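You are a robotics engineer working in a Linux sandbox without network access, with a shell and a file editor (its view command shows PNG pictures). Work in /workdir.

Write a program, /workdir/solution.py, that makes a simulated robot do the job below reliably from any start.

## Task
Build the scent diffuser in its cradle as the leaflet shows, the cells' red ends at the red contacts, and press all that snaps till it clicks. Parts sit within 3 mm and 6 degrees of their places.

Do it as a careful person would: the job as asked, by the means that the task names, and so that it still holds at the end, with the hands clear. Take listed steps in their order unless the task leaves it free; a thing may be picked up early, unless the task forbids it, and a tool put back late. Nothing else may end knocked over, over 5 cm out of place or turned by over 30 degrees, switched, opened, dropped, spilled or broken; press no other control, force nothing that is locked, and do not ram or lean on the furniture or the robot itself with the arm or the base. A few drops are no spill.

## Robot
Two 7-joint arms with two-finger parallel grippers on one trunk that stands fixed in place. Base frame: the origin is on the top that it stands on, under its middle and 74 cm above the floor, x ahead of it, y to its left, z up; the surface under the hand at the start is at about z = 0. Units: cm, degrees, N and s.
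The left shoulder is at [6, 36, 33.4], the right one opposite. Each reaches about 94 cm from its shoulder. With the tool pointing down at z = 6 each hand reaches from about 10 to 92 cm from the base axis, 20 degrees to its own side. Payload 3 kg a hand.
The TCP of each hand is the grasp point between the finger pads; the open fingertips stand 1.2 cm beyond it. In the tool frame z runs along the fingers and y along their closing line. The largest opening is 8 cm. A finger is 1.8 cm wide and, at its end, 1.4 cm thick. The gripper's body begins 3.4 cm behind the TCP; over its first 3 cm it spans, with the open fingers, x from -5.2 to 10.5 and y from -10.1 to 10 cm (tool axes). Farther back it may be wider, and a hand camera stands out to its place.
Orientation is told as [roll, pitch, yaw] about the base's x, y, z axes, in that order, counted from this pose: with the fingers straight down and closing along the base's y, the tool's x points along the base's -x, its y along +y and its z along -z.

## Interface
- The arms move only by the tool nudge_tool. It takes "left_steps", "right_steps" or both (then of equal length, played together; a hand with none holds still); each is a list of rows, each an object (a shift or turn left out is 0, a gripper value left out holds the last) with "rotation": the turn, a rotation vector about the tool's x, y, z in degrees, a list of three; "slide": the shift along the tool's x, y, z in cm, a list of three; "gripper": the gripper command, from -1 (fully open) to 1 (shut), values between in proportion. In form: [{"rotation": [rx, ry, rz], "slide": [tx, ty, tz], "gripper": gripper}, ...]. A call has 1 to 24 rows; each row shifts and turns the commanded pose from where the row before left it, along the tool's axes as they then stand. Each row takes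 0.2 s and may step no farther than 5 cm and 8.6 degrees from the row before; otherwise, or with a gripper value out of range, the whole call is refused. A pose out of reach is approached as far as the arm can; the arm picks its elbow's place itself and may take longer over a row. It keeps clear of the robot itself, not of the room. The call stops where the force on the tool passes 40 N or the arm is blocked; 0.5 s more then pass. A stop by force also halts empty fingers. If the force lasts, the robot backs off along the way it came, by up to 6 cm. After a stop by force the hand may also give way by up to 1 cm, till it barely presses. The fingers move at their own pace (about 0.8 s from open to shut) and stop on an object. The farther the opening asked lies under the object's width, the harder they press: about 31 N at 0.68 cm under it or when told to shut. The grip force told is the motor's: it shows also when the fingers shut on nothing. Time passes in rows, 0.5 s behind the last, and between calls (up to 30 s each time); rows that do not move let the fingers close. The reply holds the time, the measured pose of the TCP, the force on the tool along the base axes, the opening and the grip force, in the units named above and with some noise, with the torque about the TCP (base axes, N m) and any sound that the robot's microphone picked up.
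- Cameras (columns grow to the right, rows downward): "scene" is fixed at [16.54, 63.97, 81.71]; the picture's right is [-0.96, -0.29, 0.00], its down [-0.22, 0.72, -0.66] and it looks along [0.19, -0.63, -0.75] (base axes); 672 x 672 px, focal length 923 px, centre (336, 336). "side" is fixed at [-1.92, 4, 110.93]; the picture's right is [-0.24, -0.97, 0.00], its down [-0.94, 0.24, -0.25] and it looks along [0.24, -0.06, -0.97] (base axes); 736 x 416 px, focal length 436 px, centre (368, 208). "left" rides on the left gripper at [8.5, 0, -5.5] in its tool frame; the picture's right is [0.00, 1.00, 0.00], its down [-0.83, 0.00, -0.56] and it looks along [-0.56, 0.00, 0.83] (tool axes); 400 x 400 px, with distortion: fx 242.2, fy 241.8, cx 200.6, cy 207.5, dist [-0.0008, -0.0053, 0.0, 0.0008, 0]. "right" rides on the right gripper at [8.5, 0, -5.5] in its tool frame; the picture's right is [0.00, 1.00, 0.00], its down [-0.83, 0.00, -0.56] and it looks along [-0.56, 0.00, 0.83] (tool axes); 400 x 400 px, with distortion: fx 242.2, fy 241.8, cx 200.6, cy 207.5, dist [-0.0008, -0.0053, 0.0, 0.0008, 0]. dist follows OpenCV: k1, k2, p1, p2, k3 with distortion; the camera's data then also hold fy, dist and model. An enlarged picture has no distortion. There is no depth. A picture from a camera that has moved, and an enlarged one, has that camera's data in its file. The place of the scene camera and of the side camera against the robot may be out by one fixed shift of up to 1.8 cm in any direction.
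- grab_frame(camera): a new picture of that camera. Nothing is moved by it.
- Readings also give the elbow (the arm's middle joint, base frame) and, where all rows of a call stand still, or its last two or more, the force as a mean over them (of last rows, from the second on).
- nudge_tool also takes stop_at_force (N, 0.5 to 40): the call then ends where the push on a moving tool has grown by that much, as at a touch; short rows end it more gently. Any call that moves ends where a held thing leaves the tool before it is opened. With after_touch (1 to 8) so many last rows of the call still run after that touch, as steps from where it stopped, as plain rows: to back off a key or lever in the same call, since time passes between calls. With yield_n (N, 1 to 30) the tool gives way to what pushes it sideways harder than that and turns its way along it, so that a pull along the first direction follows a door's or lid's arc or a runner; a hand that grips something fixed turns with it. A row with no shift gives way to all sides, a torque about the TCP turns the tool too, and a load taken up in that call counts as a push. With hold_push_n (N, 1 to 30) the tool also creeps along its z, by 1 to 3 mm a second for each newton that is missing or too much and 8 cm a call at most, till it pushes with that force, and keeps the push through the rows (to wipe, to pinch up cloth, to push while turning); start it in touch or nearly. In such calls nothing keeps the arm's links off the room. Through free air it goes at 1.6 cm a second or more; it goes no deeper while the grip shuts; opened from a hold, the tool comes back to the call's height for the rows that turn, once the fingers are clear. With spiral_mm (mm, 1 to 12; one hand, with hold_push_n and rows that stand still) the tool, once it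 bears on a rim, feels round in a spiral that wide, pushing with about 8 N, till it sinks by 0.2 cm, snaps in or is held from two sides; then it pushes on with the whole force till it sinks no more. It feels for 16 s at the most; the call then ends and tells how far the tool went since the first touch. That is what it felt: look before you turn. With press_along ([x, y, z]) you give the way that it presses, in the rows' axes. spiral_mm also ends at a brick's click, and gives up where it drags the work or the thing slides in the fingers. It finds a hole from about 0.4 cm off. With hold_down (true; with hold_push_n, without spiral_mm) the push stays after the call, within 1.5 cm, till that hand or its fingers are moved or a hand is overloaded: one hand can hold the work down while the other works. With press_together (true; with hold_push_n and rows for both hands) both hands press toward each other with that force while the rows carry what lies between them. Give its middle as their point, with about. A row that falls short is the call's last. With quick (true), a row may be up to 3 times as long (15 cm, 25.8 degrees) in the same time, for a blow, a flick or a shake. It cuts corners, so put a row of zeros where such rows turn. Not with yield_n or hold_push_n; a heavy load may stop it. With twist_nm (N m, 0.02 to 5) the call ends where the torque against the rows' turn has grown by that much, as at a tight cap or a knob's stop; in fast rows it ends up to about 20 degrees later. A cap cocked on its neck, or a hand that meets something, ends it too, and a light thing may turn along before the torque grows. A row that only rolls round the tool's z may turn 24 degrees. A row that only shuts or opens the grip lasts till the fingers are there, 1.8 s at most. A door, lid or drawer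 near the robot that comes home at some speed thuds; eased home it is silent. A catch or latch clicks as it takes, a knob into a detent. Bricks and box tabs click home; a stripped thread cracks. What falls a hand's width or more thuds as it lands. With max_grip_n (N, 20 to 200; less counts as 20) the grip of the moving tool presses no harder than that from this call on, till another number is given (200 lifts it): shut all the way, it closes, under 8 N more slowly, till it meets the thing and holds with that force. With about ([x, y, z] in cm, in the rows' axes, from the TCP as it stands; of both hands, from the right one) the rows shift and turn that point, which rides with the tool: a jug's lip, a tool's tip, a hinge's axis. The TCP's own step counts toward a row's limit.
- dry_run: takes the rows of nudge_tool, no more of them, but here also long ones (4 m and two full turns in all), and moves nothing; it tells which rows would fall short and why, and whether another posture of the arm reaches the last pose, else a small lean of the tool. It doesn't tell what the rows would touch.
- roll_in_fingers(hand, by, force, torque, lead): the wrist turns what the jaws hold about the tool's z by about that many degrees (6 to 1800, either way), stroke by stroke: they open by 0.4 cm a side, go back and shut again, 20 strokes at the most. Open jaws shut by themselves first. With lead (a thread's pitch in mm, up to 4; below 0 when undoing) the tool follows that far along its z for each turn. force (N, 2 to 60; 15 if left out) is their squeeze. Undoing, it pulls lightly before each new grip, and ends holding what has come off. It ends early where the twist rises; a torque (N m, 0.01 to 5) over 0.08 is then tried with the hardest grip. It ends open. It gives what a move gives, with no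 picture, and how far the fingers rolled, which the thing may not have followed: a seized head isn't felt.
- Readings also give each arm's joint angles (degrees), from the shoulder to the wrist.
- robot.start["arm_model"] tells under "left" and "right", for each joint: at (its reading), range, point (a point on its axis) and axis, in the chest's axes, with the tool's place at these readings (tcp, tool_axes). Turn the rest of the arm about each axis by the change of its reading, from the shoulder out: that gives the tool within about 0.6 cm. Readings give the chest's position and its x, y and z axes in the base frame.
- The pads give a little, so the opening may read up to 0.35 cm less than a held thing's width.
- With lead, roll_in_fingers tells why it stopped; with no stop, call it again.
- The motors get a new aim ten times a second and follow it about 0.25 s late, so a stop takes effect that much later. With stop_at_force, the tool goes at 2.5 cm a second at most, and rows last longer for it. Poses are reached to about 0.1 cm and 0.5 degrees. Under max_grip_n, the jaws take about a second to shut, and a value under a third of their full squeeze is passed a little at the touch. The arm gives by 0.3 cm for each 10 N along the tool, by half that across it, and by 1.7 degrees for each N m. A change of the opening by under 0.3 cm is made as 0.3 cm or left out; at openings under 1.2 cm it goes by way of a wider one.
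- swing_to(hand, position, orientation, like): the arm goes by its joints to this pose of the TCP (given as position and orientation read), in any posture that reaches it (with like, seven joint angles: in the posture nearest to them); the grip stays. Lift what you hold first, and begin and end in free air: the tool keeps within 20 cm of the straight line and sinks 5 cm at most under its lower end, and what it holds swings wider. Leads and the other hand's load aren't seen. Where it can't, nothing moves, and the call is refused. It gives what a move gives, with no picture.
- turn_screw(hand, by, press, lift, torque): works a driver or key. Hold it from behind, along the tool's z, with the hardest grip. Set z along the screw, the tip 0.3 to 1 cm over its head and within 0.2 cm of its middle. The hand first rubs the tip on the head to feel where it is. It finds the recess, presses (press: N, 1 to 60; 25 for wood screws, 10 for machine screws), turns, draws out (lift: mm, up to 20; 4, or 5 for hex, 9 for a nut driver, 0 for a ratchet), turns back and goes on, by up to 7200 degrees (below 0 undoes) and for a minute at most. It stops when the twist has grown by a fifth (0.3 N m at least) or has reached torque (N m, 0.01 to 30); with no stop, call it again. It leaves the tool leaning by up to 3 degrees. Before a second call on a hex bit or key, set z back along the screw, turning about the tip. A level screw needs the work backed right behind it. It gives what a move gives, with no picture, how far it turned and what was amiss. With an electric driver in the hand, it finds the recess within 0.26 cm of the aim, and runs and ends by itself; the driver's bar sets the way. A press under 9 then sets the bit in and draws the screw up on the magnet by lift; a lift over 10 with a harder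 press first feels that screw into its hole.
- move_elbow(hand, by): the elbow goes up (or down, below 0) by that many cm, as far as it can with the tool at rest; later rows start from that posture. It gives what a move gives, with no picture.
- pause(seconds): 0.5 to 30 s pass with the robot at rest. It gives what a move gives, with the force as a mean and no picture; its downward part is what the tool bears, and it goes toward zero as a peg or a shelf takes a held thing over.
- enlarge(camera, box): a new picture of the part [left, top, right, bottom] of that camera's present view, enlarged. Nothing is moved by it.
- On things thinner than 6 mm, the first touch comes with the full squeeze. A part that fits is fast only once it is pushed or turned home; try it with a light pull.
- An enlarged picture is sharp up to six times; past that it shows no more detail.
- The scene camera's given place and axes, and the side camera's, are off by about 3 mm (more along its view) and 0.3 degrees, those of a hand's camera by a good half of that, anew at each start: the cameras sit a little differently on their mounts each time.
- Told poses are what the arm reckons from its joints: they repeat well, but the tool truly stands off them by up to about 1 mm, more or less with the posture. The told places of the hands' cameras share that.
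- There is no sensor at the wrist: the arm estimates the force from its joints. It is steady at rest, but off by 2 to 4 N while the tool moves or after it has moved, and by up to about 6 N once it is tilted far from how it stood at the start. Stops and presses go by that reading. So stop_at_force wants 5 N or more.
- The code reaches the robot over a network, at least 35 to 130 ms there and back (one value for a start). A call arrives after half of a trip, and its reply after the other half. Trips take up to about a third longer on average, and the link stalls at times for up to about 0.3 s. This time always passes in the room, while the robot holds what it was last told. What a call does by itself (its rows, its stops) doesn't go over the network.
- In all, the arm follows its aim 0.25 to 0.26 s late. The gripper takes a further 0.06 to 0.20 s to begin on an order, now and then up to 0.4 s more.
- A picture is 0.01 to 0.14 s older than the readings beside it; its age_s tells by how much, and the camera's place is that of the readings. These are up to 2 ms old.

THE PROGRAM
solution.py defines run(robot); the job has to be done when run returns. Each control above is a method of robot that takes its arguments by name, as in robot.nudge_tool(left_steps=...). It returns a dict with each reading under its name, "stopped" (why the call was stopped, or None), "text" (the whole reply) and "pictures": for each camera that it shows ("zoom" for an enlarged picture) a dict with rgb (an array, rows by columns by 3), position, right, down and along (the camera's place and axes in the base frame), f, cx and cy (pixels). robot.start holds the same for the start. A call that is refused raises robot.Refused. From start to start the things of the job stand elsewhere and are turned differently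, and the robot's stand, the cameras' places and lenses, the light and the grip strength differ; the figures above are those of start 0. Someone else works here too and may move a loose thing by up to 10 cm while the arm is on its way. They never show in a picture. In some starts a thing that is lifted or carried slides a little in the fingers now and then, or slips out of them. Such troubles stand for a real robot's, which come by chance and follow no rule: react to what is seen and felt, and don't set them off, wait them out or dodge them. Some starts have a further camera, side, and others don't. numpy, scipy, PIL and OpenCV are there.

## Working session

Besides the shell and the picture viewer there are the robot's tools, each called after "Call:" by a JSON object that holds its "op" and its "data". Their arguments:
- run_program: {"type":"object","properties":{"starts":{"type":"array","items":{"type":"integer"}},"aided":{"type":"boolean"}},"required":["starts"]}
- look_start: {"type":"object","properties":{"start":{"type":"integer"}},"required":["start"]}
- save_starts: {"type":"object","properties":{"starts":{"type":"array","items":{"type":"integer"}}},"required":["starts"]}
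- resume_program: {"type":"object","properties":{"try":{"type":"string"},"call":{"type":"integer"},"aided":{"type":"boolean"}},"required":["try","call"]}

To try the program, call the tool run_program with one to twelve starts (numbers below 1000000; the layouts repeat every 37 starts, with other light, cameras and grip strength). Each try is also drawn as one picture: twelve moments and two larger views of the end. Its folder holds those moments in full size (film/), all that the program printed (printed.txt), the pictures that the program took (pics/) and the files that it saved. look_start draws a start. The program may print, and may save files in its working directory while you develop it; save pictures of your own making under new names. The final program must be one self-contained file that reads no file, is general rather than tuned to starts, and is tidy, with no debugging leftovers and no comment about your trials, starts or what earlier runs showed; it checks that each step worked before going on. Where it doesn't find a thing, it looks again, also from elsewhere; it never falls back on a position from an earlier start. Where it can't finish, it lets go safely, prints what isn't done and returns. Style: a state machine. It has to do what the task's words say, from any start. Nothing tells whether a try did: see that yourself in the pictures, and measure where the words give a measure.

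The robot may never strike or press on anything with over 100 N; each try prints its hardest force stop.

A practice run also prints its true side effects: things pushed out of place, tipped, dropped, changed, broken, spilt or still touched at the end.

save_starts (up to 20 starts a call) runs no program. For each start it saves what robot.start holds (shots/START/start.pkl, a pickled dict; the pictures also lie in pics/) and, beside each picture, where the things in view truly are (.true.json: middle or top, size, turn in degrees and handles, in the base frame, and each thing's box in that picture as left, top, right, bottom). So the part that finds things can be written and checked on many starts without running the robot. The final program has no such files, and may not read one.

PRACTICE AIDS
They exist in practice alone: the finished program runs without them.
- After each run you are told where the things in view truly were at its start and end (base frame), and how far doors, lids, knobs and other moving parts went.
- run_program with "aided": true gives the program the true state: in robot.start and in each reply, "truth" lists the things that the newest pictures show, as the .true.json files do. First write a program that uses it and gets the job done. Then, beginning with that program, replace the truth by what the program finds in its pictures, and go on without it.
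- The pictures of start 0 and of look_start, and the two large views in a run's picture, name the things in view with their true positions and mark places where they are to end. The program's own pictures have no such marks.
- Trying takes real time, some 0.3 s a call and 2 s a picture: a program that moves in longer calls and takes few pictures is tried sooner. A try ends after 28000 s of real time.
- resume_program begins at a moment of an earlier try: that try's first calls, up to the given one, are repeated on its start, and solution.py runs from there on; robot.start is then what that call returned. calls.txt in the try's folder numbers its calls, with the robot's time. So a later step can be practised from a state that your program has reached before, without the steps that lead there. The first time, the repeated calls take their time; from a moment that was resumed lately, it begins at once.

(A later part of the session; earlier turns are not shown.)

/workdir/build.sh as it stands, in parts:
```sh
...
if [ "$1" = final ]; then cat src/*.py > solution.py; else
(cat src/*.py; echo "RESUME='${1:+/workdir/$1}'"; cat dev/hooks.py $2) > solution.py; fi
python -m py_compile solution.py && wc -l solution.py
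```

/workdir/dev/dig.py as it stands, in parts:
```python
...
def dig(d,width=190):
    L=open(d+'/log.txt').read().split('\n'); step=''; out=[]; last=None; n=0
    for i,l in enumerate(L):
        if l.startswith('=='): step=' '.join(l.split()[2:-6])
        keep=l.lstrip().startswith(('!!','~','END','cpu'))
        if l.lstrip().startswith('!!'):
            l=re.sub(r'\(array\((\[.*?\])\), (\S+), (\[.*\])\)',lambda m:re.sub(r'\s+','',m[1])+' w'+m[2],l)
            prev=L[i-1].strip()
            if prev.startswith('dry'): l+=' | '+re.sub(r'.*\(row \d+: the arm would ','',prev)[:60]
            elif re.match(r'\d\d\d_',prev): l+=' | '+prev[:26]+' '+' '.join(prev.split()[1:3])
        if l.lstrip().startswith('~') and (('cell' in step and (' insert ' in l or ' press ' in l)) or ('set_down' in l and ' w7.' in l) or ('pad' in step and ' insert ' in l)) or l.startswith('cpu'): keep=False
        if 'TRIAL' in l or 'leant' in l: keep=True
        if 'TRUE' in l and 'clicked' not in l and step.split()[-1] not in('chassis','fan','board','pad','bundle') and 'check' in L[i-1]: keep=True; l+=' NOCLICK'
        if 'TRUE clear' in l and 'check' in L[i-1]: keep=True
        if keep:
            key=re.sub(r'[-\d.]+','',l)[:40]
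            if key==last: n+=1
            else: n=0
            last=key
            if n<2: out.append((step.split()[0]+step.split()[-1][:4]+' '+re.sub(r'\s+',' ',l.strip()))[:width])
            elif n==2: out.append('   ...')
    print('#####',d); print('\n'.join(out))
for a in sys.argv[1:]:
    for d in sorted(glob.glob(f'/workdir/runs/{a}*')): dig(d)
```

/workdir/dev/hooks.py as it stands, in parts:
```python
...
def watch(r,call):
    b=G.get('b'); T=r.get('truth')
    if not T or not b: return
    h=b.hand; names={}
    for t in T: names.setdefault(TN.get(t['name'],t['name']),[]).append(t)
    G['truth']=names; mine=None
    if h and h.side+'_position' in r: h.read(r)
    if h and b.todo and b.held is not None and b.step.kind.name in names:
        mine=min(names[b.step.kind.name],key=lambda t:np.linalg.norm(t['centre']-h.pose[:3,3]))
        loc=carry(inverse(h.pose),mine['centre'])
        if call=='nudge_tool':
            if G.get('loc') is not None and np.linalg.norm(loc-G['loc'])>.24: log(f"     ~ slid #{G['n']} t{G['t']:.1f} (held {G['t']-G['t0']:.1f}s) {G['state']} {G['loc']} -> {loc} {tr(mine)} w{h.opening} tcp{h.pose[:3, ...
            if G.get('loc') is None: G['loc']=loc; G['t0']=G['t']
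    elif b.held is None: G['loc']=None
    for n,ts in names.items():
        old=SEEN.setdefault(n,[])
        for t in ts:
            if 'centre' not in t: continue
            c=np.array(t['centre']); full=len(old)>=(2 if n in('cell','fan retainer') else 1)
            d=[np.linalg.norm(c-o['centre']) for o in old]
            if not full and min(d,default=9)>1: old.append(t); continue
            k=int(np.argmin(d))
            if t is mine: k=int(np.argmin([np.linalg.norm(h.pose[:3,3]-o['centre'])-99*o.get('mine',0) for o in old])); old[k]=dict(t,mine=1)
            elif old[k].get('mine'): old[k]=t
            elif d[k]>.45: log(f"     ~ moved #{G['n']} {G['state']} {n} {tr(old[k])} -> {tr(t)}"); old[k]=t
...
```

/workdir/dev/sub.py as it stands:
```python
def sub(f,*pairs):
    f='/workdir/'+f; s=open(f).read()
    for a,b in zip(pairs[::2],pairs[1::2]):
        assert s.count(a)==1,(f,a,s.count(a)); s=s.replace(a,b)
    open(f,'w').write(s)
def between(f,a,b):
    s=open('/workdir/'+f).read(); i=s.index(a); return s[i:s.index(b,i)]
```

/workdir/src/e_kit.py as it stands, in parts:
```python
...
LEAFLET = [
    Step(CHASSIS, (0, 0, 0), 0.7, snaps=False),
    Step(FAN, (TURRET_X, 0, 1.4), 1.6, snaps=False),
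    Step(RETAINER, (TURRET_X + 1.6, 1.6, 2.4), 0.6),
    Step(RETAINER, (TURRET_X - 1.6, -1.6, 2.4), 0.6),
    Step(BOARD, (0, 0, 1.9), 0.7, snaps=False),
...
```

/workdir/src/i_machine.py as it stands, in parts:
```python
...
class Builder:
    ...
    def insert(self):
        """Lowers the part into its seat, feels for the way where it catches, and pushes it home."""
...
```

```bash
cd /workdir && python dev/dig.py 033 | cut -c1-200
```

```text
##### /workdir/runs/033_start100
9cap ~ slid #741 t725.1 (held 14.1s) align [-0.48 0.05 0.89] -> [-0.62 -0.03 1.11] [ 28.2 -37.2 6.3] y48.0 t0 w1.29 tcp[ 28.21 -37.18 7.57]
11knob !! approach: no way to the place call 816 t 804 [22.09,70.43,43.96] w8.0 | meet the other arm; short by 1.1 cm and 0.0 degrees
11knob !! approach: no way to the place call 823 t 816 [22.08,70.43,43.98] w8.0 | meet the robot's body; short by 4.6 cm and 0.0 degrees
11knob ~ moved #843 grasp speed knob [ 20.1 -28.8 0.8] y-53.0 t0 -> [ 21.2 -28.9 0.8] y-54.0 t3
11knob !! set_down: no way to the place call 853 t 854 [21.19,-28.94,2.02] w1.79 | meet the robot's body; short by 12.2 cm and 0.0 degrees; ano
11knob !! set_down: no way to the place call 861 t 858 [21.19,-28.94,2.02] w1.79 | meet the robot's body; short by 12.2 cm and 0.0 degrees; ano
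   ...
11knob ~ moved #1314 finish chassis [ 29.5 -36. 2.2] y-90.0 t0 -> [ 30.2 -36. 3.1] y-90.0 t23
11knob ~ moved #1314 finish fan [ 29.6 -41.5 2.6] y90.0 t0 -> [ 30.4 -41.5 3.5] y90.0 t23
11knob ~ moved #1314 finish circuit board [ 29.6 -36. 4. ] y-91.0 t0 -> [ 31. -36. 4.8] y-90.0 t23
11knob ~ moved #1314 finish fan retainer [ 31.2 -43.1 3.6] y118.0 t0 -> [ 32.2 -43.1 3.8] y116.0 t23
11knob ~ moved #1314 finish fan retainer [ 28. -39.9 3.6] y-27.0 t0 -> [ 29.3 -39.9 5.1] y-29.0 t23
11knob ~ moved #1314 finish cell [ 30.7 -30.4 2.9] y-90.0 t1 -> [ 31.5 -30.4 3.4] y-90.0 t45
11knob ~ moved #1314 finish cell [ 28.5 -30.4 2.9] y-90.0 t1 -> [ 29.5 -30.4 4.3] y-90.0 t23
11knob ~ moved #1314 finish cover [ 29.6 -36. 3.2] y-90.0 t0 -> [ 30.6 -36. 4.1] y-90.0 t23
11knob ~ moved #1314 finish battery hatch [ 29.5 -30.4 4.8] y90.0 t0 -> [ 31.2 -30.4 5.6] y90.0 t23
11knob ~ moved #1314 finish green key cap [ 28.3 -34.9 5.1] y177.0 t0 -> [ 30.2 -34.9 6.3] y176.0 t23
11knob ~ moved #1314 finish red key cap [ 28.3 -37.2 5.1] y48.0 t0 -> [ 30.2 -37.1 6.3] y49.0 t23
11knob END todo 6 call 1314 t 1192 real 1544
##### /workdir/runs/033_start101
0chas ~ moved #1 survey stock box [68.5 38.2 10.5] y-87.0 t0 -> [68.5 45.7 10.5] y-89.0 t0
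0chas ~ moved #2 survey stock box [68.5 45.7 10.5] y-89.0 t0 -> [68.5 38.2 10.5] y-87.0 t0
   ...
0chas ~ moved #54 approach wedge cap [28.5 61.6 1. ] y-125.0 t0 -> [35.6 68.2 1. ] y-100.0 t0
0chas ~ moved #54 approach wedge cap [35.6 68.2 1. ] y-100.0 t0 -> [35.5 61.6 1. ] y-50.0 t0
   ...
0chas ~ moved #82 set_down stock box [68.5 45.7 10.5] y-89.0 t0 -> [68.5 38.2 3.5] y-90.0 t0
0chas ~ moved #82 set_down stock box [68.5 38.2 3.5] y-90.0 t0 -> [68.5 38.2 10.5] y-87.0 t0
0chas ~ moved #83 set_down stock box [68.5 38.2 10.5] y-87.0 t0 -> [68.5 38.2 3.5] y-90.0 t0
0chas ~ moved #83 set_down stock box [68.5 38.2 3.5] y-90.0 t0 -> [68.5 30.8 3.5] y-87.0 t0
0chas ~ moved #84 set_down stock box [68.5 30.8 3.5] y-87.0 t0 -> [68.5 38.2 3.5] y-90.0 t0
   ...
0chas ~ moved #95 set_down stock box [68.5 38.2 10.5] y-87.0 t0 -> [68.5 38.2 3.5] y-90.0 t0
0chas ~ moved #95 set_down stock box [68.5 38.2 3.5] y-90.0 t0 -> [68.5 38.2 10.5] y-87.0 t0
0chas ~ moved #96 approach stock box [68.5 38.2 10.5] y-87.0 t0 -> [68.5 38.2 3.5] y-90.0 t0
0chas ~ moved #96 approach stock box [68.5 38.2 3.5] y-90.0 t0 -> [68.5 38.2 10.5] y-87.0 t0
0chas ~ moved #97 approach stock box [68.5 38.2 10.5] y-87.0 t0 -> [68.5 38.2 3.5] y-90.0 t0
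0chas ~ moved #97 approach stock box [68.5 38.2 3.5] y-90.0 t0 -> [68.5 38.2 10.5] y-87.0 t0
0chas ~ moved #98 approach stock box [68.5 38.2 10.5] y-87.0 t0 -> [68.5 30.8 10.5] y-91.0 t0
0chas ~ moved #99 approach stock box [68.5 30.8 10.5] y-91.0 t0 -> [68.5 45.7 10.5] y-89.0 t0
   ...
0chas ~ moved #101 approach stock box [68.5 45.7 3.5] y-91.0 t0 -> [68.5 45.7 10.5] y-89.0 t0
0chas ~ moved #101 approach stock box [68.5 45.7 10.5] y-89.0 t0 -> [68.5 45.7 3.5] y-91.0 t0
0chas ~ moved #102 approach stock box [68.5 45.7 3.5] y-91.0 t0 -> [68.5 45.7 10.5] y-89.0 t0
0chas ~ moved #102 approach stock box [68.5 45.7 10.5] y-89.0 t0 -> [68.5 45.7 3.5] y-91.0 t0
0chas ~ moved #103 approach stock box [68.5 45.7 3.5] y-91.0 t0 -> [68.5 45.7 10.5] y-89.0 t0
0chas ~ moved #103 approach stock box [68.5 45.7 10.5] y-89.0 t0 -> [68.5 45.7 3.5] y-91.0 t0
0chas ~ moved #104 approach stock box [68.5 45.7 3.5] y-91.0 t0 -> [68.5 45.7 10.5] y-89.0 t0
0chas ~ moved #104 approach stock box [68.5 45.7 10.5] y-89.0 t0 -> [68.5 45.7 3.5] y-91.0 t0
0chas ~ moved #105 grasp stock box [68.5 45.7 3.5] y-91.0 t0 -> [68.5 45.7 10.5] y-89.0 t0
0chas ~ moved #105 grasp stock box [68.5 45.7 10.5] y-89.0 t0 -> [68.5 45.7 3.5] y-91.0 t0
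0chas ~ moved #106 grasp stock box [68.5 45.7 3.5] y-91.0 t0 -> [68.5 38.2 3.5] y-90.0 t0
0chas ~ moved #107 grasp stock box [68.5 38.2 3.5] y-90.0 t0 -> [68.5 45.7 3.5] y-91.0 t0
   ...
0chas ~ moved #113 carry stock box [68.5 38.2 3.5] y-90.0 t0 -> [68.5 45.7 3.5] y-91.0 t0
0chas ~ moved #113 carry stock box [68.5 45.7 3.5] y-91.0 t0 -> [68.5 38.2 3.5] y-90.0 t0
   ...
0chas ~ moved #119 carry stock box [68.5 45.7 10.5] y-89.0 t0 -> [68.5 38.2 10.5] y-87.0 t0
3reta ~ moved #270 approach stock box [68.5 38.2 10.5] y-87.0 t0 -> [68.5 53.2 10.5] y-92.0 t0
3reta ~ moved #271 approach wedge cap [28.3 55. 1. ] y-30.0 t0 -> [28.5 61.6 1. ] y-125.0 t0
3reta ~ moved #277 approach wedge cap [28.5 61.6 1. ] y-125.0 t0 -> [28.3 55. 1. ] y-30.0 t0
3reta ~ moved #299 align wedge cap [28.3 55. 1. ] y-30.0 t0 -> [28.5 61.6 1. ] y-125.0 t0
4boar ~ moved #328 approach stock box [68.5 53.2 10.5] y-92.0 t0 -> [68.5 30.8 10.5] y-91.0 t0
4boar ~ moved #333 grasp stock box [68.5 30.8 10.5] y-91.0 t0 -> [68.5 30.8 3.5] y-87.0 t0
5cell ~ moved #389 approach wedge cap [28.5 61.6 1. ] y-125.0 t0 -> [28.3 55. 1. ] y-30.0 t0
5cell ~ moved #415 carry wedge cap [28.3 55. 1. ] y-30.0 t0 -> [28.5 61.6 1. ] y-125.0 t0
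6cell ~ moved #453 approach stock box [68.5 30.8 3.5] y-87.0 t0 -> [68.5 30.8 10.5] y-91.0 t0
6cell ~ moved #453 approach stock box [68.5 30.8 10.5] y-91.0 t0 -> [68.5 30.8 3.5] y-87.0 t0
6cell ~ moved #454 approach stock box [68.5 30.8 3.5] y-87.0 t0 -> [68.5 30.8 10.5] y-91.0 t0
6cell ~ moved #454 approach stock box [68.5 30.8 10.5] y-91.0 t0 -> [68.5 30.8 3.5] y-87.0 t0
6cell ~ moved #455 approach stock box [68.5 30.8 3.5] y-87.0 t0 -> [68.5 30.8 10.5] y-91.0 t0
6cell ~ moved #455 approach stock box [68.5 30.8 10.5] y-91.0 t0 -> [68.5 30.8 3.5] y-87.0 t0
6cell ~ moved #456 grasp stock box [68.5 30.8 3.5] y-87.0 t0 -> [68.5 30.8 10.5] y-91.0 t0
6cell ~ moved #456 grasp stock box [68.5 30.8 10.5] y-91.0 t0 -> [68.5 30.8 3.5] y-87.0 t0
6cell ~ moved #457 grasp stock box [68.5 30.8 3.5] y-87.0 t0 -> [68.5 30.8 10.5] y-91.0 t0
6cell ~ moved #458 grasp stock box [68.5 30.8 10.5] y-91.0 t0 -> [68.5 30.8 3.5] y-87.0 t0
6cell ~ moved #458 grasp stock box [68.5 30.8 3.5] y-87.0 t0 -> [68.5 30.8 10.5] y-91.0 t0
6cell ~ moved #459 grasp stock box [68.5 30.8 10.5] y-91.0 t0 -> [68.5 30.8 3.5] y-87.0 t0
6cell ~ moved #459 grasp stock box [68.5 30.8 3.5] y-87.0 t0 -> [68.5 30.8 10.5] y-91.0 t0
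6cell ~ moved #460 grasp stock box [68.5 30.8 10.5] y-91.0 t0 -> [68.5 30.8 3.5] y-87.0 t0
6cell ~ moved #460 grasp stock box [68.5 30.8 3.5] y-87.0 t0 -> [68.5 30.8 10.5] y-91.0 t0
6cell ~ moved #461 grasp stock box [68.5 30.8 10.5] y-91.0 t0 -> [68.5 30.8 3.5] y-87.0 t0
6cell ~ moved #461 grasp stock box [68.5 30.8 3.5] y-87.0 t0 -> [68.5 30.8 10.5] y-91.0 t0
6cell ~ moved #462 grasp stock box [68.5 30.8 10.5] y-91.0 t0 -> [68.5 30.8 3.5] y-87.0 t0
6cell ~ moved #462 grasp stock box [68.5 30.8 3.5] y-87.0 t0 -> [68.5 30.8 10.5] y-91.0 t0
6cell ~ moved #463 grasp stock box [68.5 30.8 10.5] y-91.0 t0 -> [68.5 30.8 3.5] y-87.0 t0
6cell ~ moved #463 grasp stock box [68.5 30.8 3.5] y-87.0 t0 -> [68.5 30.8 10.5] y-91.0 t0
6cell ~ moved #464 grasp stock box [68.5 30.8 10.5] y-91.0 t0 -> [68.5 30.8 3.5] y-87.0 t0
6cell ~ moved #464 grasp stock box [68.5 30.8 3.5] y-87.0 t0 -> [68.5 30.8 10.5] y-91.0 t0
6cell ~ moved #465 grasp stock box [68.5 30.8 10.5] y-91.0 t0 -> [68.5 30.8 3.5] y-87.0 t0
6cell ~ moved #465 grasp stock box [68.5 30.8 3.5] y-87.0 t0 -> [68.5 30.8 10.5] y-91.0 t0
6cell ~ moved #466 grasp stock box [68.5 30.8 10.5] y-91.0 t0 -> [68.5 30.8 3.5] y-87.0 t0
6cell ~ moved #466 grasp stock box [68.5 30.8 3.5] y-87.0 t0 -> [68.5 30.8 10.5] y-91.0 t0
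6cell ~ moved #467 grasp stock box [68.5 30.8 10.5] y-91.0 t0 -> [68.5 30.8 3.5] y-87.0 t0
6cell ~ moved #467 grasp stock box [68.5 30.8 3.5] y-87.0 t0 -> [68.5 30.8 10.5] y-91.0 t0
6cell ~ moved #468 grasp stock box [68.5 30.8 10.5] y-91.0 t0 -> [68.5 30.8 3.5] y-87.0 t0
6cell ~ moved #468 grasp stock box [68.5 30.8 3.5] y-87.0 t0 -> [68.5 30.8 10.5] y-91.0 t0
6cell ~ moved #469 carry stock box [68.5 30.8 10.5] y-91.0 t0 -> [68.5 30.8 3.5] y-87.0 t0
6cell ~ moved #469 carry stock box [68.5 30.8 3.5] y-87.0 t0 -> [68.5 30.8 10.5] y-91.0 t0
6cell ~ moved #470 carry stock box [68.5 30.8 10.5] y-91.0 t0 -> [68.5 30.8 3.5] y-87.0 t0
6cell ~ moved #470 carry stock box [68.5 30.8 3.5] y-87.0 t0 -> [68.5 30.8 10.5] y-91.0 t0
6cell ~ moved #471 carry stock box [68.5 30.8 10.5] y-91.0 t0 -> [68.5 30.8 3.5] y-87.0 t0
6cell ~ moved #471 carry stock box [68.5 30.8 3.5] y-87.0 t0 -> [68.5 30.8 10.5] y-91.0 t0
6cell ~ moved #472 carry stock box [68.5 30.8 10.5] y-91.0 t0 -> [68.5 30.8 3.5] y-87.0 t0
6cell ~ moved #472 carry stock box [68.5 30.8 3.5] y-87.0 t0 -> [68.5 30.8 10.5] y-91.0 t0
6cell ~ moved #473 set_down stock box [68.5 30.8 10.5] y-91.0 t0 -> [68.5 30.8 3.5] y-87.0 t0
6cell ~ moved #473 set_down stock box [68.5 30.8 3.5] y-87.0 t0 -> [68.5 30.8 10.5] y-91.0 t0
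6cell ~ moved #474 set_down stock box [68.5 30.8 10.5] y-91.0 t0 -> [68.5 30.8 3.5] y-87.0 t0
6cell ~ moved #474 set_down stock box [68.5 30.8 3.5] y-87.0 t0 -> [68.5 30.8 10.5] y-91.0 t0
6cell ~ moved #475 set_down stock box [68.5 30.8 10.5] y-91.0 t0 -> [68.5 30.8 3.5] y-87.0 t0
6cell ~ moved #475 set_down stock box [68.5 30.8 3.5] y-87.0 t0 -> [68.5 30.8 10.5] y-91.0 t0
6cell ~ moved #476 set_down stock box [68.5 30.8 10.5] y-91.0 t0 -> [68.5 30.8 3.5] y-87.0 t0
6cell ~ moved #476 set_down stock box [68.5 30.8 3.5] y-87.0 t0 -> [68.5 30.8 10.5] y-91.0 t0
6cell ~ moved #477 set_down stock box [68.5 30.8 10.5] y-91.0 t0 -> [68.5 30.8 3.5] y-87.0 t0
6cell ~ moved #477 set_down stock box [68.5 30.8 3.5] y-87.0 t0 -> [68.5 30.8 10.5] y-91.0 t0
6cell ~ moved #478 set_down stock box [68.5 30.8 10.5] y-91.0 t0 -> [68.5 30.8 3.5] y-87.0 t0
6cell ~ moved #478 set_down stock box [68.5 30.8 3.5] y-87.0 t0 -> [68.5 30.8 10.5] y-91.0 t0
6cell ~ moved #479 set_down stock box [68.5 30.8 10.5] y-91.0 t0 -> [68.5 30.8 3.5] y-87.0 t0
6cell ~ moved #479 set_down stock box [68.5 30.8 3.5] y-87.0 t0 -> [68.5 30.8 10.5] y-91.0 t0
6cell ~ moved #480 set_down stock box [68.5 30.8 10.5] y-91.0 t0 -> [68.5 30.8 3.5] y-87.0 t0
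6cell ~ moved #480 set_down stock box [68.5 30.8 3.5] y-87.0 t0 -> [68.5 30.8 10.5] y-91.0 t0
6cell ~ moved #481 set_down stock box [68.5 30.8 10.5] y-91.0 t0 -> [68.5 30.8 3.5] y-87.0 t0
6cell ~ moved #481 set_down stock box [68.5 30.8 3.5] y-87.0 t0 -> [68.5 30.8 10.5] y-91.0 t0
6cell ~ moved #482 set_down stock box [68.5 30.8 10.5] y-91.0 t0 -> [68.5 30.8 3.5] y-87.0 t0
6cell ~ moved #482 set_down stock box [68.5 30.8 3.5] y-87.0 t0 -> [68.5 30.8 10.5] y-91.0 t0
6cell ~ moved #483 set_down stock box [68.5 30.8 10.5] y-91.0 t0 -> [68.5 30.8 3.5] y-87.0 t0
6cell ~ moved #483 set_down stock box [68.5 30.8 3.5] y-87.0 t0 -> [68.5 30.8 10.5] y-91.0 t0
6cell ~ moved #484 set_down stock box [68.5 30.8 10.5] y-91.0 t0 -> [68.5 30.8 3.5] y-87.0 t0
6cell ~ moved #484 set_down stock box [68.5 30.8 3.5] y-87.0 t0 -> [68.5 30.8 10.5] y-91.0 t0
6cell ~ moved #485 set_down stock box [68.5 30.8 10.5] y-91.0 t0 -> [68.5 30.8 3.5] y-87.0 t0
6cell ~ moved #485 set_down stock box [68.5 30.8 3.5] y-87.0 t0 -> [68.5 30.8 10.5] y-91.0 t0
6cell ~ moved #486 set_down stock box [68.5 30.8 10.5] y-91.0 t0 -> [68.5 30.8 3.5] y-87.0 t0
6cell ~ moved #486 set_down stock box [68.5 30.8 3.5] y-87.0 t0 -> [68.5 30.8 10.5] y-91.0 t0
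6cell ~ moved #487 set_down stock box [68.5 30.8 10.5] y-91.0 t0 -> [68.5 30.8 3.5] y-87.0 t0
6cell ~ moved #487 set_down stock box [68.5 30.8 3.5] y-87.0 t0 -> [68.5 30.8 10.5] y-91.0 t0
6cell ~ moved #488 set_down stock box [68.5 30.8 10.5] y-91.0 t0 -> [68.5 30.8 3.5] y-87.0 t0
6cell ~ moved #488 set_down stock box [68.5 30.8 3.5] y-87.0 t0 -> [68.5 30.8 10.5] y-91.0 t0
6cell ~ moved #489 set_down stock box [68.5 30.8 10.5] y-91.0 t0 -> [68.5 30.8 3.5] y-87.0 t0
6cell ~ moved #489 set_down stock box [68.5 30.8 3.5] y-87.0 t0 -> [68.5 30.8 10.5] y-91.0 t0
6cell ~ moved #490 approach stock box [68.5 30.8 10.5] y-91.0 t0 -> [68.5 30.8 3.5] y-87.0 t0
6cell ~ moved #490 approach stock box [68.5 30.8 3.5] y-87.0 t0 -> [68.5 30.8 10.5] y-91.0 t0
6cell ~ moved #491 approach stock box [68.5 30.8 10.5] y-91.0 t0 -> [68.5 30.8 3.5] y-87.0 t0
6cell ~ moved #491 approach stock box [68.5 30.8 3.5] y-87.0 t0 -> [68.5 30.8 10.5] y-91.0 t0
6cell ~ moved #492 approach stock box [68.5 30.8 10.5] y-91.0 t0 -> [68.5 30.8 3.5] y-87.0 t0
6cell ~ moved #492 approach stock box [68.5 30.8 3.5] y-87.0 t0 -> [68.5 30.8 10.5] y-91.0 t0
6cell ~ moved #493 approach stock box [68.5 30.8 10.5] y-91.0 t0 -> [68.5 30.8 3.5] y-87.0 t0
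6cell ~ moved #493 approach stock box [68.5 30.8 3.5] y-87.0 t0 -> [68.5 30.8 10.5] y-91.0 t0
6cell ~ moved #494 approach stock box [68.5 30.8 10.5] y-91.0 t0 -> [68.5 30.8 3.5] y-87.0 t0
6cell ~ moved #494 approach stock box [68.5 30.8 3.5] y-87.0 t0 -> [68.5 30.8 10.5] y-91.0 t0
6cell ~ moved #495 approach stock box [68.5 30.8 10.5] y-91.0 t0 -> [68.5 30.8 3.5] y-87.0 t0
6cell ~ moved #495 approach stock box [68.5 30.8 3.5] y-87.0 t0 -> [68.5 30.8 10.5] y-91.0 t0
6cell ~ moved #496 approach stock box [68.5 30.8 10.5] y-91.0 t0 -> [68.5 30.8 3.5] y-87.0 t0
6cell ~ moved #496 approach stock box [68.5 30.8 3.5] y-87.0 t0 -> [68.5 30.8 10.5] y-91.0 t0
6cell ~ moved #497 grasp stock box [68.5 30.8 10.5] y-91.0 t0 -> [68.5 30.8 3.5] y-87.0 t0
6cell ~ moved #497 grasp stock box [68.5 30.8 3.5] y-87.0 t0 -> [68.5 30.8 10.5] y-91.0 t0
6cell ~ moved #498 grasp stock box [68.5 30.8 10.5] y-91.0 t0 -> [68.5 30.8 3.5] y-87.0 t0
6cell ~ moved #498 grasp stock box [68.5 30.8 3.5] y-87.0 t0 -> [68.5 30.8 10.5] y-91.0 t0
6cell ~ moved #499 grasp stock box [68.5 30.8 10.5] y-91.0 t0 -> [68.5 30.8 3.5] y-87.0 t0
6cell ~ moved #499 grasp stock box [68.5 30.8 3.5] y-87.0 t0 -> [68.5 30.8 10.5] y-91.0 t0
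6cell ~ moved #500 grasp stock box [68.5 30.8 10.5] y-91.0 t0 -> [68.5 30.8 3.5] y-87.0 t0
6cell ~ moved #500 grasp stock box [68.5 30.8 3.5] y-87.0 t0 -> [68.5 30.8 10.5] y-91.0 t0
6cell ~ moved #501 grasp stock box [68.5 30.8 10.5] y-91.0 t0 -> [68.5 30.8 3.5] y-87.0 t0
6cell ~ moved #501 grasp stock box [68.5 30.8 3.5] y-87.0 t0 -> [68.5 30.8 10.5] y-91.0 t0
6cell ~ moved #502 grasp stock box [68.5 30.8 10.5] y-91.0 t0 -> [68.5 30.8 3.5] y-87.0 t0
6cell ~ moved #502 grasp stock box [68.5 30.8 3.5] y-87.0 t0 -> [68.5 30.8 10.5] y-91.0 t0
6cell ~ moved #503 grasp stock box [68.5 30.8 10.5] y-91.0 t0 -> [68.5 30.8 3.5] y-87.0 t0
6cell ~ moved #503 grasp stock box [68.5 30.8 3.5] y-87.0 t0 -> [68.5 30.8 10.5] y-91.0 t0
6cell ~ moved #504 grasp stock box [68.5 30.8 10.5] y-91.0 t0 -> [68.5 30.8 3.5] y-87.0 t0
6cell ~ moved #504 grasp stock box [68.5 30.8 3.5] y-87.0 t0 -> [68.5 30.8 10.5] y-91.0 t0
6cell ~ moved #505 grasp stock box [68.5 30.8 10.5] y-91.0 t0 -> [68.5 30.8 3.5] y-87.0 t0
6cell ~ moved #505 grasp stock box [68.5 30.8 3.5] y-87.0 t0 -> [68.5 30.8 10.5] y-91.0 t0
6cell ~ moved #506 grasp stock box [68.5 30.8 10.5] y-91.0 t0 -> [68.5 30.8 3.5] y-87.0 t0
6cell ~ moved #506 grasp stock box [68.5 30.8 3.5] y-87.0 t0 -> [68.5 30.8 10.5] y-91.0 t0
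6cell ~ moved #507 grasp stock box [68.5 30.8 10.5] y-91.0 t0 -> [68.5 30.8 3.5] y-87.0 t0
6cell ~ moved #507 grasp stock box [68.5 30.8 3.5] y-87.0 t0 -> [68.5 30.8 10.5] y-91.0 t0
6cell ~ moved #508 grasp stock box [68.5 30.8 10.5] y-91.0 t0 -> [68.5 30.8 3.5] y-87.0 t0
6cell ~ moved #508 grasp stock box [68.5 30.8 3.5] y-87.0 t0 -> [68.5 30.8 10.5] y-91.0 t0
6cell ~ moved #509 grasp stock box [68.5 30.8 10.5] y-91.0 t0 -> [68.5 30.8 3.5] y-87.0 t0
6cell ~ moved #509 grasp stock box [68.5 30.8 3.5] y-87.0 t0 -> [68.5 30.8 10.5] y-91.0 t0
6cell ~ moved #510 carry stock box [68.5 30.8 10.5] y-91.0 t0 -> [68.5 30.8 3.5] y-87.0 t0
6cell ~ moved #510 carry stock box [68.5 30.8 3.5] y-87.0 t0 -> [68.5 30.8 10.5] y-91.0 t0
6cell ~ moved #511 carry stock box [68.5 30.8 10.5] y-91.0 t0 -> [68.5 30.8 3.5] y-87.0 t0
6cell ~ moved #511 carry stock box [68.5 30.8 3.5] y-87.0 t0 -> [68.5 30.8 10.5] y-91.0 t0
6cell ~ moved #512 carry stock box [68.5 30.8 10.5] y-91.0 t0 -> [68.5 30.8 3.5] y-87.0 t0
6cell ~ moved #512 carry stock box [68.5 30.8 3.5] y-87.0 t0 -> [68.5 30.8 10.5] y-91.0 t0
6cell ~ moved #513 carry stock box [68.5 30.8 10.5] y-91.0 t0 -> [68.5 30.8 3.5] y-87.0 t0
6cell ~ moved #513 carry stock box [68.5 30.8 3.5] y-87.0 t0 -> [68.5 30.8 10.5] y-91.0 t0
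6cell ~ moved #514 carry stock box [68.5 30.8 10.5] y-91.0 t0 -> [68.5 30.8 3.5] y-87.0 t0
6cell ~ moved #514 carry stock box [68.5 30.8 3.5] y-87.0 t0 -> [68.5 30.8 10.5] y-91.0 t0
6cell ~ moved #515 carry stock box [68.5 30.8 10.5] y-91.0 t0 -> [68.5 30.8 3.5] y-87.0 t0
6cell ~ moved #515 carry stock box [68.5 30.8 3.5] y-87.0 t0 -> [68.5 30.8 10.5] y-91.0 t0
6cell ~ moved #516 carry stock box [68.5 30.8 10.5] y-91.0 t0 -> [68.5 30.8 3.5] y-87.0 t0
6cell ~ moved #516 carry stock box [68.5 30.8 3.5] y-87.0 t0 -> [68.5 30.8 10.5] y-91.0 t0
6cell ~ moved #517 carry stock box [68.5 30.8 10.5] y-91.0 t0 -> [68.5 30.8 3.5] y-87.0 t0
6cell ~ moved #517 carry stock box [68.5 30.8 3.5] y-87.0 t0 -> [68.5 30.8 10.5] y-91.0 t0
8hatc ~ moved #637 approach wedge cap [28.5 61.6 1. ] y-125.0 t0 -> [28.3 55. 1. ] y-30.0 t0
8hatc ~ moved #658 carry wedge cap [28.3 55. 1. ] y-30.0 t0 -> [28.5 61.6 1. ] y-125.0 t0
10cap ~ moved #752 approach stock box [68.5 30.8 10.5] y-91.0 t0 -> [68.5 30.8 3.5] y-87.0 t0
15slee ~ moved #1095 approach stock box [68.5 30.8 3.5] y-87.0 t0 -> [68.5 30.8 10.5] y-91.0 t0
15slee ~ moved #1106 grasp stock box [68.5 30.8 10.5] y-91.0 t0 -> [68.5 30.8 3.5] y-87.0 t0
15slee ~ moved #1135 approach stock box [68.5 30.8 3.5] y-87.0 t0 -> [68.5 30.8 10.5] y-91.0 t0
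15slee ~ moved #1152 grasp stock box [68.5 30.8 10.5] y-91.0 t0 -> [68.5 30.8 3.5] y-87.0 t0
15slee ~ moved #1166 set_down stock box [68.5 30.8 3.5] y-87.0 t0 -> [68.5 30.8 10.5] y-91.0 t0
15slee ~ moved #1173 set_down stock box [68.5 30.8 10.5] y-91.0 t0 -> [68.5 30.8 3.5] y-87.0 t0
15slee ~ moved #1176 set_down stock box [68.5 30.8 3.5] y-87.0 t0 -> [68.5 30.8 10.5] y-91.0 t0
15slee TRIAL [0.11] [-4.24 12.56 2.8 ] y36 t0
15slee ~ moved #1268 grasp stock box [68.5 30.8 10.5] y-91.0 t0 -> [68.5 30.8 3.5] y-87.0 t0
15slee ~ moved #1275 grasp stock box [68.5 30.8 3.5] y-87.0 t0 -> [68.5 30.8 10.5] y-91.0 t0
15slee ~ moved #1286 align wedge cap [28.5 61.6 1. ] y-125.0 t0 -> [28.4 68.2 1. ] y-70.0 t0
15slee ~ moved #1287 align wedge cap [28.4 68.2 1. ] y-70.0 t0 -> [28.5 61.6 1. ] y-125.0 t0
15slee TRUE clear sleeve [5.52 0.1 9.1 ] y22 t0 clicked
16cap !! approach: no way to the place call 1340 t 1221 [33.72,-42.4,7.29] w8.01
16cap !! approach: no way to the place call 1357 t 1240 [33.81,-42.46,7.14] w8.01
16cap !! carry: no way to the place call 1388 t 1263 [33.74,-42.27,3.91] w5.47 | meet the robot's body; short by 11.1 cm and 0.0 degrees; ano
16cap !! carry: no way to the place call 1399 t 1265 [33.75,-42.29,3.91] w5.47 | meet the robot's body; short by 11.1 cm and 0.0 degrees; an
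   ...
16cap !! set_down: no way to the place call 1432 t 1276 [33.75,-42.29,3.91] w5.47 | meet the robot's body; short by 13.6 cm and 0.0 degrees; ano
16cap !! set_down: no way to the place call 1443 t 1280 [33.75,-42.29,3.91] w5.47 | meet the robot's body; short by 13.6 cm and 0.0 degrees; ano
   ...
16cap END todo 1 call 2014 t 1784 real 2368
##### /workdir/runs/033_start105
15slee TRIAL [-0.011] [37.38 23.26 2.8 ] y-10 t180
15slee TRIAL [-0.011, 0.13] [40.75 26.79 2.8 ] y-23 t0
15slee TRUE clear sleeve [ 5.54 -0.1 9.1 ] y23 t0 clicked
16cap END todo 0 call 1374 t 1258 real 1395
##### /workdir/runs/033_start116
1fan ~ slid #147 t153.1 (held 2.9s) carry [-0.45 0.05 0.99] -> [-2.68 0.09 6.28] [39. 4.3 0.5] y174.0 t0 w0.0 tcp[39.07 4.22 7.33]
1fan !! carry: the hand was stopped on its way call 147 t 153 [39.07,4.22,7.33] w0.0
4boar ~ moved #363 approach circuit board [ 39.9 -10.7 1.4] y-95.0 t0 -> [44.3 -7.1 1.4] y-101.0 t0
4boar !! approach: the circuit board is not where it was call 367 t 372 [40.19,-10.86,7.01] w8.0 | 030_board_approach_at s0.0 s0.01 n531
15slee TRIAL [-0.02] [37.51 5.49 2.8 ] y-64 t180
15slee TRIAL [-0.02, 0.12] [37.51 5.59 2.8 ] y-82 t0
15slee TRUE clear sleeve [ 5.44 -0.03 9.1 ] y-87 t0 clicked
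16cap END todo 0 call 1624 t 1512 real 1579
##### /workdir/runs/033_start65
0chas END todo 17 call 59 t 101 real 302
##### /workdir/runs/033_start74
15slee TRIAL [0.11] [ 5.89 16.04 2.8 ] y-170 t0
15slee TRUE clear sleeve [ 5.46 -0. 9.1 ] y-149 t0 clicked
16cap END todo 0 call 1282 t 1118 real 1291
##### /workdir/runs/033_start75
9cap ~ moved #694 grasp red key cap [ 18.4 -47.8 0.6] y-83.0 t0 -> [ 18.1 -48.7 0.6] y-82.0 t1
15slee TRIAL [-0.0] [22.97 8.77 2.8 ] y-70 t180
15slee TRIAL [-0.0, 0.1] [19.68 12.38 2.8 ] y-46 t0
15slee TRUE clear sleeve [ 5.49 -0.02 9.1 ] y-71 t0 clicked
16cap END todo 0 call 1433 t 1280 real 1452
##### /workdir/runs/033_start77
0chas ~ slid #81 t98.3 (held 9.0s) set_down [-4.84 -0.03 0.6 ] -> [-4.8 0.03 1. ] [52.4 -9.9 3.6] y1.0 t4 w5.72 tcp[47.51 -9.99 3.91]
8hatc ~ moved #628 grasp battery hatch [ 16.6 -49.7 0.8] y-156.0 t0 -> [ 14.7 -50.5 0.8] y-156.0 t0
8hatc ~ slid #637 t589.2 (held 3.4s) carry [-0.78 -0.04 1.17] -> [-0.98 -0.06 1.43] [ 14.7 -50.6 8.7] y-156.0 t1 w2.7 tcp[ 14.7 -50.46 10.43]
11knob ~ slid #795 t731.5 (held 11.5s) set_down [-0.46 -0.04 0.86] -> [-0.44 -0.03 1.28] [ 45.5 -13.9 0.8] y-143.0 t0 w3.82 tcp[ 45.59 -13.21 1.96]
13cup ~ slid #942 t844.3 (held 11.5s) align [0.01 0.02 0.06] -> [0.2 0.01 0.23] [ 29.6 -51.6 7.3] y53.0 t0 w5.36 tcp[ 29.57 -51.5 7.59]
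14bund ~ moved #980 grasp tube bundle [ 43.8 -81. 3.4] y80.0 t180 -> [ 34.2 -86.1 1.9] y-15.0 t90
14bund !! grasp: the fingers didn't get the part call 989 t 883 [43.65,-80.93,10.42] w7.98
14bund !! plan: no way to take the part call 1092 t 955 None
14bund !! plan: no way to take the part call 1188 t 1030 None
   ...
14bund !! plan: this step has taken too many tries call 2148 t 1774 None
14bund END todo 3 call 2148 t 1774 real 1813
##### /workdir/runs/033_start78
0chas ~ slid #105 t112.5 (held 23.5s) insert [ 0.52 -0.03 -0.15] -> [ 0.59 0.22 -0.37] [29.5 -6. 2.2] y-90.0 t0 w6.52 tcp[29.72 -5.41 1.83]
7cove !! approach: the hand was stopped on its way call 485 t 446 [12.51,-13.77,9.94] w7.95
15slee TRIAL [0.0] [ 5.79 15.94 2.8 ] y-170 t180
15slee TRIAL [0.0, 0.13] [ 2.29 15.95 2.8 ] y9 t0
15slee TRUE clear sleeve [ 5.56 -0.12 9.1 ] y29 t0 clicked
16cap END todo 0 call 1455 t 1395 real 1531
```

```bash
cd /workdir && python - <<'EOF'
import sys; sys.path.insert(0,'dev')
from sub import *
sub('dev/hooks.py',"    for n,ts in names.items():\n","    for n,ts in names.items():\n        if n in('stock box','wedge cap','parts tray') or n not in [s.kind.name for s in LEAFLET]+['diffuser cradle','cradle','cell rack','leaflet']: continue\n")
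sub('dev/dig.py',"        if 'TRIAL' in l or","        if 'stock box' in l or 'wedge cap' in l: keep=False\n        if ('passed' in l and 'force' in l) or 'blocked' in l: keep=True\n        if 'TRIAL' in l or")
sub('dev/dig.py',"    print('#####',d); print('\\n'.join(out))","    print('#####',d); print('\\n'.join(out if len(out)<26 else out[:20]+['  ......']+out[-5:]))")
EOF
F='grep -v -e stock -e wedge'
echo "### 100"; awk '/== step 11/{p=1} p' runs/033_start100/log.txt | $F | cut -c1-250 | head -24; echo ...; tail -22 runs/033_start100/log.txt | grep -v moved | cut -c1-250
echo "### 101"; awk '/== step 16/{p=1} p' runs/033_start101/log.txt | $F | cut -c1-250 | head -24
```

```text
### 100
== step 11 speed knob call 806 t 788 real 883
  plan knob left cost 5.3 at [ 20.13 -26.79   1.75] yaw 0 lean 22 final True call 806
     dry 13 row 13 (row 13: the arm would meet the robot's body; short by 3.1 cm and 0.0 degrees
     dry 14 row 14 (row 14: the arm would meet the robot's body; short by 3.1 cm and 0.0 degrees
     dry 14 row 14 (row 14: the arm would meet the robot's body; short by 3.2 cm and 0.0 degrees
     dry 14 row 14 (row 14: the arm would meet the robot's body; short by 3.2 cm and 0.0 degrees
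     dry 13 row 13 (row 13: the arm would meet the robot's body; short by 2.9 cm and 0.0 degrees
     dry 14 row 12, 14 (row 12: the arm would meet the other arm; short by 1.1 cm and 0.0 degrees
  !! approach: no way to the place call 816 t 804 (array([22.09, 70.43, 43.96]), 8.0, [-51.5, -33.4, -10.7, 134.5, -5.8, 78.3, 5.6])
  plan knob left cost 6.3 at [ 20.13 -28.79   1.75] yaw -15 lean 22 final True call 816
     dry 13 row 11, 13 (row 11: the arm would meet the other arm; short by 0.9 cm and 0.0 degrees
     dry 15 row 13, 15 (row 13: the arm would meet the other arm; short by 2.1 cm and 0.0 degrees
     dry 15 row 13, 15 (row 13: the arm would meet the other arm; short by 2.2 cm and 0.0 degrees
     dry 13 row 11, 13 (row 11: the arm would meet the other arm; short by 1.1 cm and 0.0 degrees
     dry 13 row 11, 13 (row 11: the arm would meet the other arm; short by 2.3 cm and 0.0 degrees
     dry 14 row 14 (row 14: the arm would meet the robot's body; short by 4.6 cm and 0.0 degrees
  !! approach: no way to the place call 823 t 816 (array([22.08, 70.43, 43.98]), 8.0, [-51.4, -33.4, -10.8, 134.5, -5.9, 78.3, 5.7])
  plan knob right cost 3.4 at [ 21.13 -28.79   1.78] yaw -270 lean 46 final False call 823
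    082_knob_approach_at s0.52 n136 p1 d[ 0.04 -0.17  0.03  0.01 -0.02 -0.  ]
     ~ moved #843 grasp speed knob [ 20.1 -28.8   0.8] y-53.0 t0 -> [ 21.2 -28.9   0.8] y-54.0 t3
    083_knob_carry_held s0.58 n113 p1 d[ 0.06 -0.02 -0.02 -0.63 -0.52  0.  ]
  carry cost 8.1 stage [31.5 -6.5  0. ] [63.7, 16.4, -15.7, 168.5, -41.0, 40.1, -1.0]
     dry 6 row 2 (row 2: the arm would meet the robot's body; short by 4.7 cm and 0.0 degrees; another posture of the arm reaches t
     dry 9 row 2 (row 2: the arm would meet the robot's body; short by 7.2 cm and 0.0 degrees; another posture of the arm reaches t
...
     dry 9 row 2 (row 2: the arm would meet the robot's body; short by 12.2 cm and 0.0 degrees; another posture of the arm reaches 
     dry 9 row 2 (row 2: the arm would meet the robot's body; short by 7.6 cm and 0.0 degrees; another posture of the arm reaches t
     dry 10 row 2 (row 2: the arm would meet the robot's body; short by 7.6 cm and 0.0 degrees; another posture of the arm reaches t
     dry 9 row 2 (row 2: the arm would meet the robot's body; short by 12.7 cm and 0.0 degrees; another posture of the arm reaches 
     dry 9 row 2 (row 2: the arm would meet the robot's body; short by 10.2 cm and 0.0 degrees; another posture of the arm reaches 
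     dry 9 row 2 (row 2: the arm would meet the robot's body; short by 10.2 cm and 0.0 degrees; another posture of the arm reaches 
     dry 10 row 2 (row 2: the arm would meet the robot's body; short by 12.7 cm and 0.0 degrees; another posture of the arm reaches 
     # 1313  row 2 (right hand): the force on the tool passed its limit at 47 N (the readings are from after the stop)  F[-1.2 -3.3 -1.8] w7.6
     # 1314  stopped (right hand): the force on the tool passed its limit at 58 N (the readings are from after the stop) {'stopped (right hand)': 'the force on the tool passed its limit at 58 N (the readings are from after the stop); the commanded po
END todo 6 call 1314 t 1192 real 1544
cpu 364.178113719 MB 268
### 101
== step 16 vent cap call 1324 t 1196 real 1392
  plan cap right cost 1.5 at [ 33.81 -42.42   1.9 ] yaw -262 lean 0 final True call 1324
     # 1325   {'head pan, tilt': [-1.9, 60.5]} 
     dry 9 row 8, 9 (row 8: joint 4 at its end (1 is at the shoulder); short by 0.9 cm and 0.0 degrees; another posture of the arm 
     dry 11 row 10, 11 (row 10: joint 4 at its end (1 is at the shoulder); short by 0.9 cm and 0.0 degrees; another posture of the a
     dry 10 row 9, 10 (row 9: joint 4 at its end (1 is at the shoulder); short by 0.9 cm and 0.0 degrees; another posture of the arm
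     dry 11 row 10, 11 (row 10: joint 4 at its end (1 is at the shoulder); short by 1.0 cm and 0.0 degrees; another posture of the a
     dry 11 row 10, 11 (row 10: the arm would meet the robot's body; short by 8.8 cm and 0.0 degrees; another posture of the arm rea
     dry 10 row 9, 10 (row 9: joint 4 at its end (1 is at the shoulder); short by 0.9 cm and 0.0 degrees; another posture of the arm
     # 1332   {'head pan, tilt': [-1.9, 60.5]} 
     # 1334   {'head pan, tilt': [-1.9, 60.5]} F[-1.1 -0.6  1.6] w8.01
     # 1335   {'head pan, tilt': [-1.9, 60.5]} F[ 0.5 -0.8 -0.7] w8.01
     # 1336   {'head pan, tilt': [-1.9, 60.5]} 
     # 1337   {'head pan, tilt': [-1.9, 60.5]} 
     # 1339   {'head pan, tilt': [-1.9, 60.5]} F[-0.4  0.9  0.8] w8.01
     # 1340   {'head pan, tilt': [-1.9, 60.5]} F[-1.   0.8  1.4] w8.01
  !! approach: no way to the place call 1340 t 1221 (array([ 33.72, -42.4 ,   7.29]), 8.01, [57.4, -5.3, -81.2, 173.6, -32.5, 9.5, -90.0])
  plan cap right cost 1.5 at [ 33.81 -42.42   1.9 ] yaw -244 lean 0 final True call 1340
     # 1341   {'head pan, tilt': [-1.9, 60.5]} 
     dry 3 row 2, 3 (row 2: the arm would meet the robot's body; short by 1.2 cm and 18.0 degrees; another posture of the arm reach
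     dry 5 row 4 (row 4: the arm would meet the robot's body; short by 2.4 cm and 0.0 degrees; another posture of the arm reaches t
     dry 7 row 6, 7 (row 6: the arm would meet the robot's body; short by 1.3 cm and 0.0 degrees; another posture of the arm reache
     dry 5 row 4, 5 (row 4: the arm would meet the robot's body; short by 5.6 cm and 0.0 degrees; another posture of the arm reache
     dry 7 row 6, 7 (row 6: the arm would meet the robot's body; short by 1.3 cm and 0.0 degrees; another posture of the arm reache
```

```bash
cd /workdir; F='grep -v -e stock -e wedge'
echo "### 77"; awk '/== step 14/{p=1} p' runs/033_start77/log.txt | $F | cut -c1-250 | head -12
echo "### 105"; grep -n -B4 -A3 -E "#.*(force on the tool pass|blocked|40 N)" runs/033_start105/log.txt | $F | cut -c1-250 | head -20; grep -E "^ +# " runs/033_start105/log.txt | grep -v -E "touch|push" | cut -c1-250 | head
echo "### 78"; grep -B5 -A5 "!! approach" runs/033_start78/log.txt | cut -c1-280
```

```text
### 77
== step 14 tube bundle call 966 t 861 real 992
  plan bundle right cost 0.2 at [ 43.8  -80.88   6.59] yaw -11 lean 15 final True call 966
    106_bundle_approach_at s0.56 n684 p4 d[ -0.05  -0.02  -0.11   0.03   0.04 -16.88]
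     # 980   {'heard': 'thud'} F[-0.6 -1.4  1.8] w4.65
     ~ moved #980 grasp tube bundle [ 43.8 -81.    3.4] y80.0 t180 -> [ 34.2 -86.1   1.9] y-15.0 t90
  !! grasp: the fingers didn't get the part call 989 t 883 (array([ 43.65, -80.93,  10.42]), 7.98, [-52.9, 30.7, 5.4, 109.1, -15.2, 53.2, -28.0])
  found 3/3 in 4s cap(45,-64)0.47 sleeve(25,-85)0.27 bundle(75,-101)0.08
  found 3/3 in 5s cap(45,-64)0.45 sleeve(25,-85)0.27 bundle(76,-98)0.07
  !! plan: no way to take the part call 1092 t 955 None
  found 3/3 in 4s cap(44,-64)0.47 sleeve(25,-85)0.28 bundle(75,-97)0.08
  found 3/3 in 5s cap(45,-64)0.46 sleeve(25,-86)0.28 bundle(76,-97)0.08
  !! plan: no way to take the part call 1188 t 1030 None
### 105
105-    051_cover_align_held s0.67 n465 p4 d[ 0.01  0.06  0.03 -0.03 -0.04 -0.09]
106-    052_cover_align_work s0.57 n363 p5 d[ 0.05 -0.1   0.08 -0.11 -0.32 -0.74]
107-    053_cover_align_held s0.67 n462 p4 d[ 0.02  0.   -0.05  0.06  0.1   0.09]
108-     # 538  row 5 (left hand): touch  F[-2.4  0.   0.1] w5.77 off[-0.07 -0.03  0.12]
109:     # 539 push 8 row 6 (left hand): the force on the tool passed its limit at 56 N (the readings are from after the stop) {'heard': 'snap'} F[ 0.9 -4.3 -0.4] w5.77 off[-0.18 -0.05 -0.08]
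110-    054_cover_check_check s0.67 n565 p4 d[-0.18 -0.05 -0.03 -0.13  0.1   0.22]
111-    TRUE cover [-0.  -0.2  2.6] y1 t0 clicked
112-== step 8 battery hatch call 546 t 514 real 659
### 78
    048_cell_check_check s0.73 n168 p1 d[ 0.04  0.05  0.12 -0.24  0.17 -1.47]
    TRUE cell [-5.63 -0.95  2.3 ] y-1 t1 clicked
== step 7 cover call 480 t 441 real 585
  plan cover left cost 0.6 at [ 12.51 -13.73   2.6 ] yaw -81 lean 16 final True call 480
     # 485  row 1 (left hand): the arm was blocked (arm near the robot's body)  F[-2.5 -0.3 -0.1] w7.95
  !! approach: the hand was stopped on its way call 485 t 446 (array([ 12.51, -13.77,   9.94]), 7.95, [80.6, 15.9, 1.1, 146.4, -4.2, 1.9, 4.6])
  found 10/10 in 18s hatch(57,26)0.52 cap(36,8)0.44 cap(48,-47)0.43 cap(45,-41)0.41 knob(32,25)0.37 bundle(42,-29)0.36 sleeve(40,-16)0.30 cover(12,-14)0.28 pad(50,-23)0.24 cup(33,-28)0.23
  plan cover left cost 0.6 at [ 12.48 -13.73   2.6 ] yaw -81 lean 16 final True call 536
    049_cover_approach_at s0.73 n600 p4 d[-0.15 -0.09 -0.1   0.11  0.08  0.2 ]
    050_cover_carry_held s0.71 n440 p4 d[-0.01 -0.    0.05  0.16 -0.16 -0.09]
  carry cost 1.8 seat [23.6, 21.6, 23.8, 133.9, 7.9, 15.2, -53.0]
```

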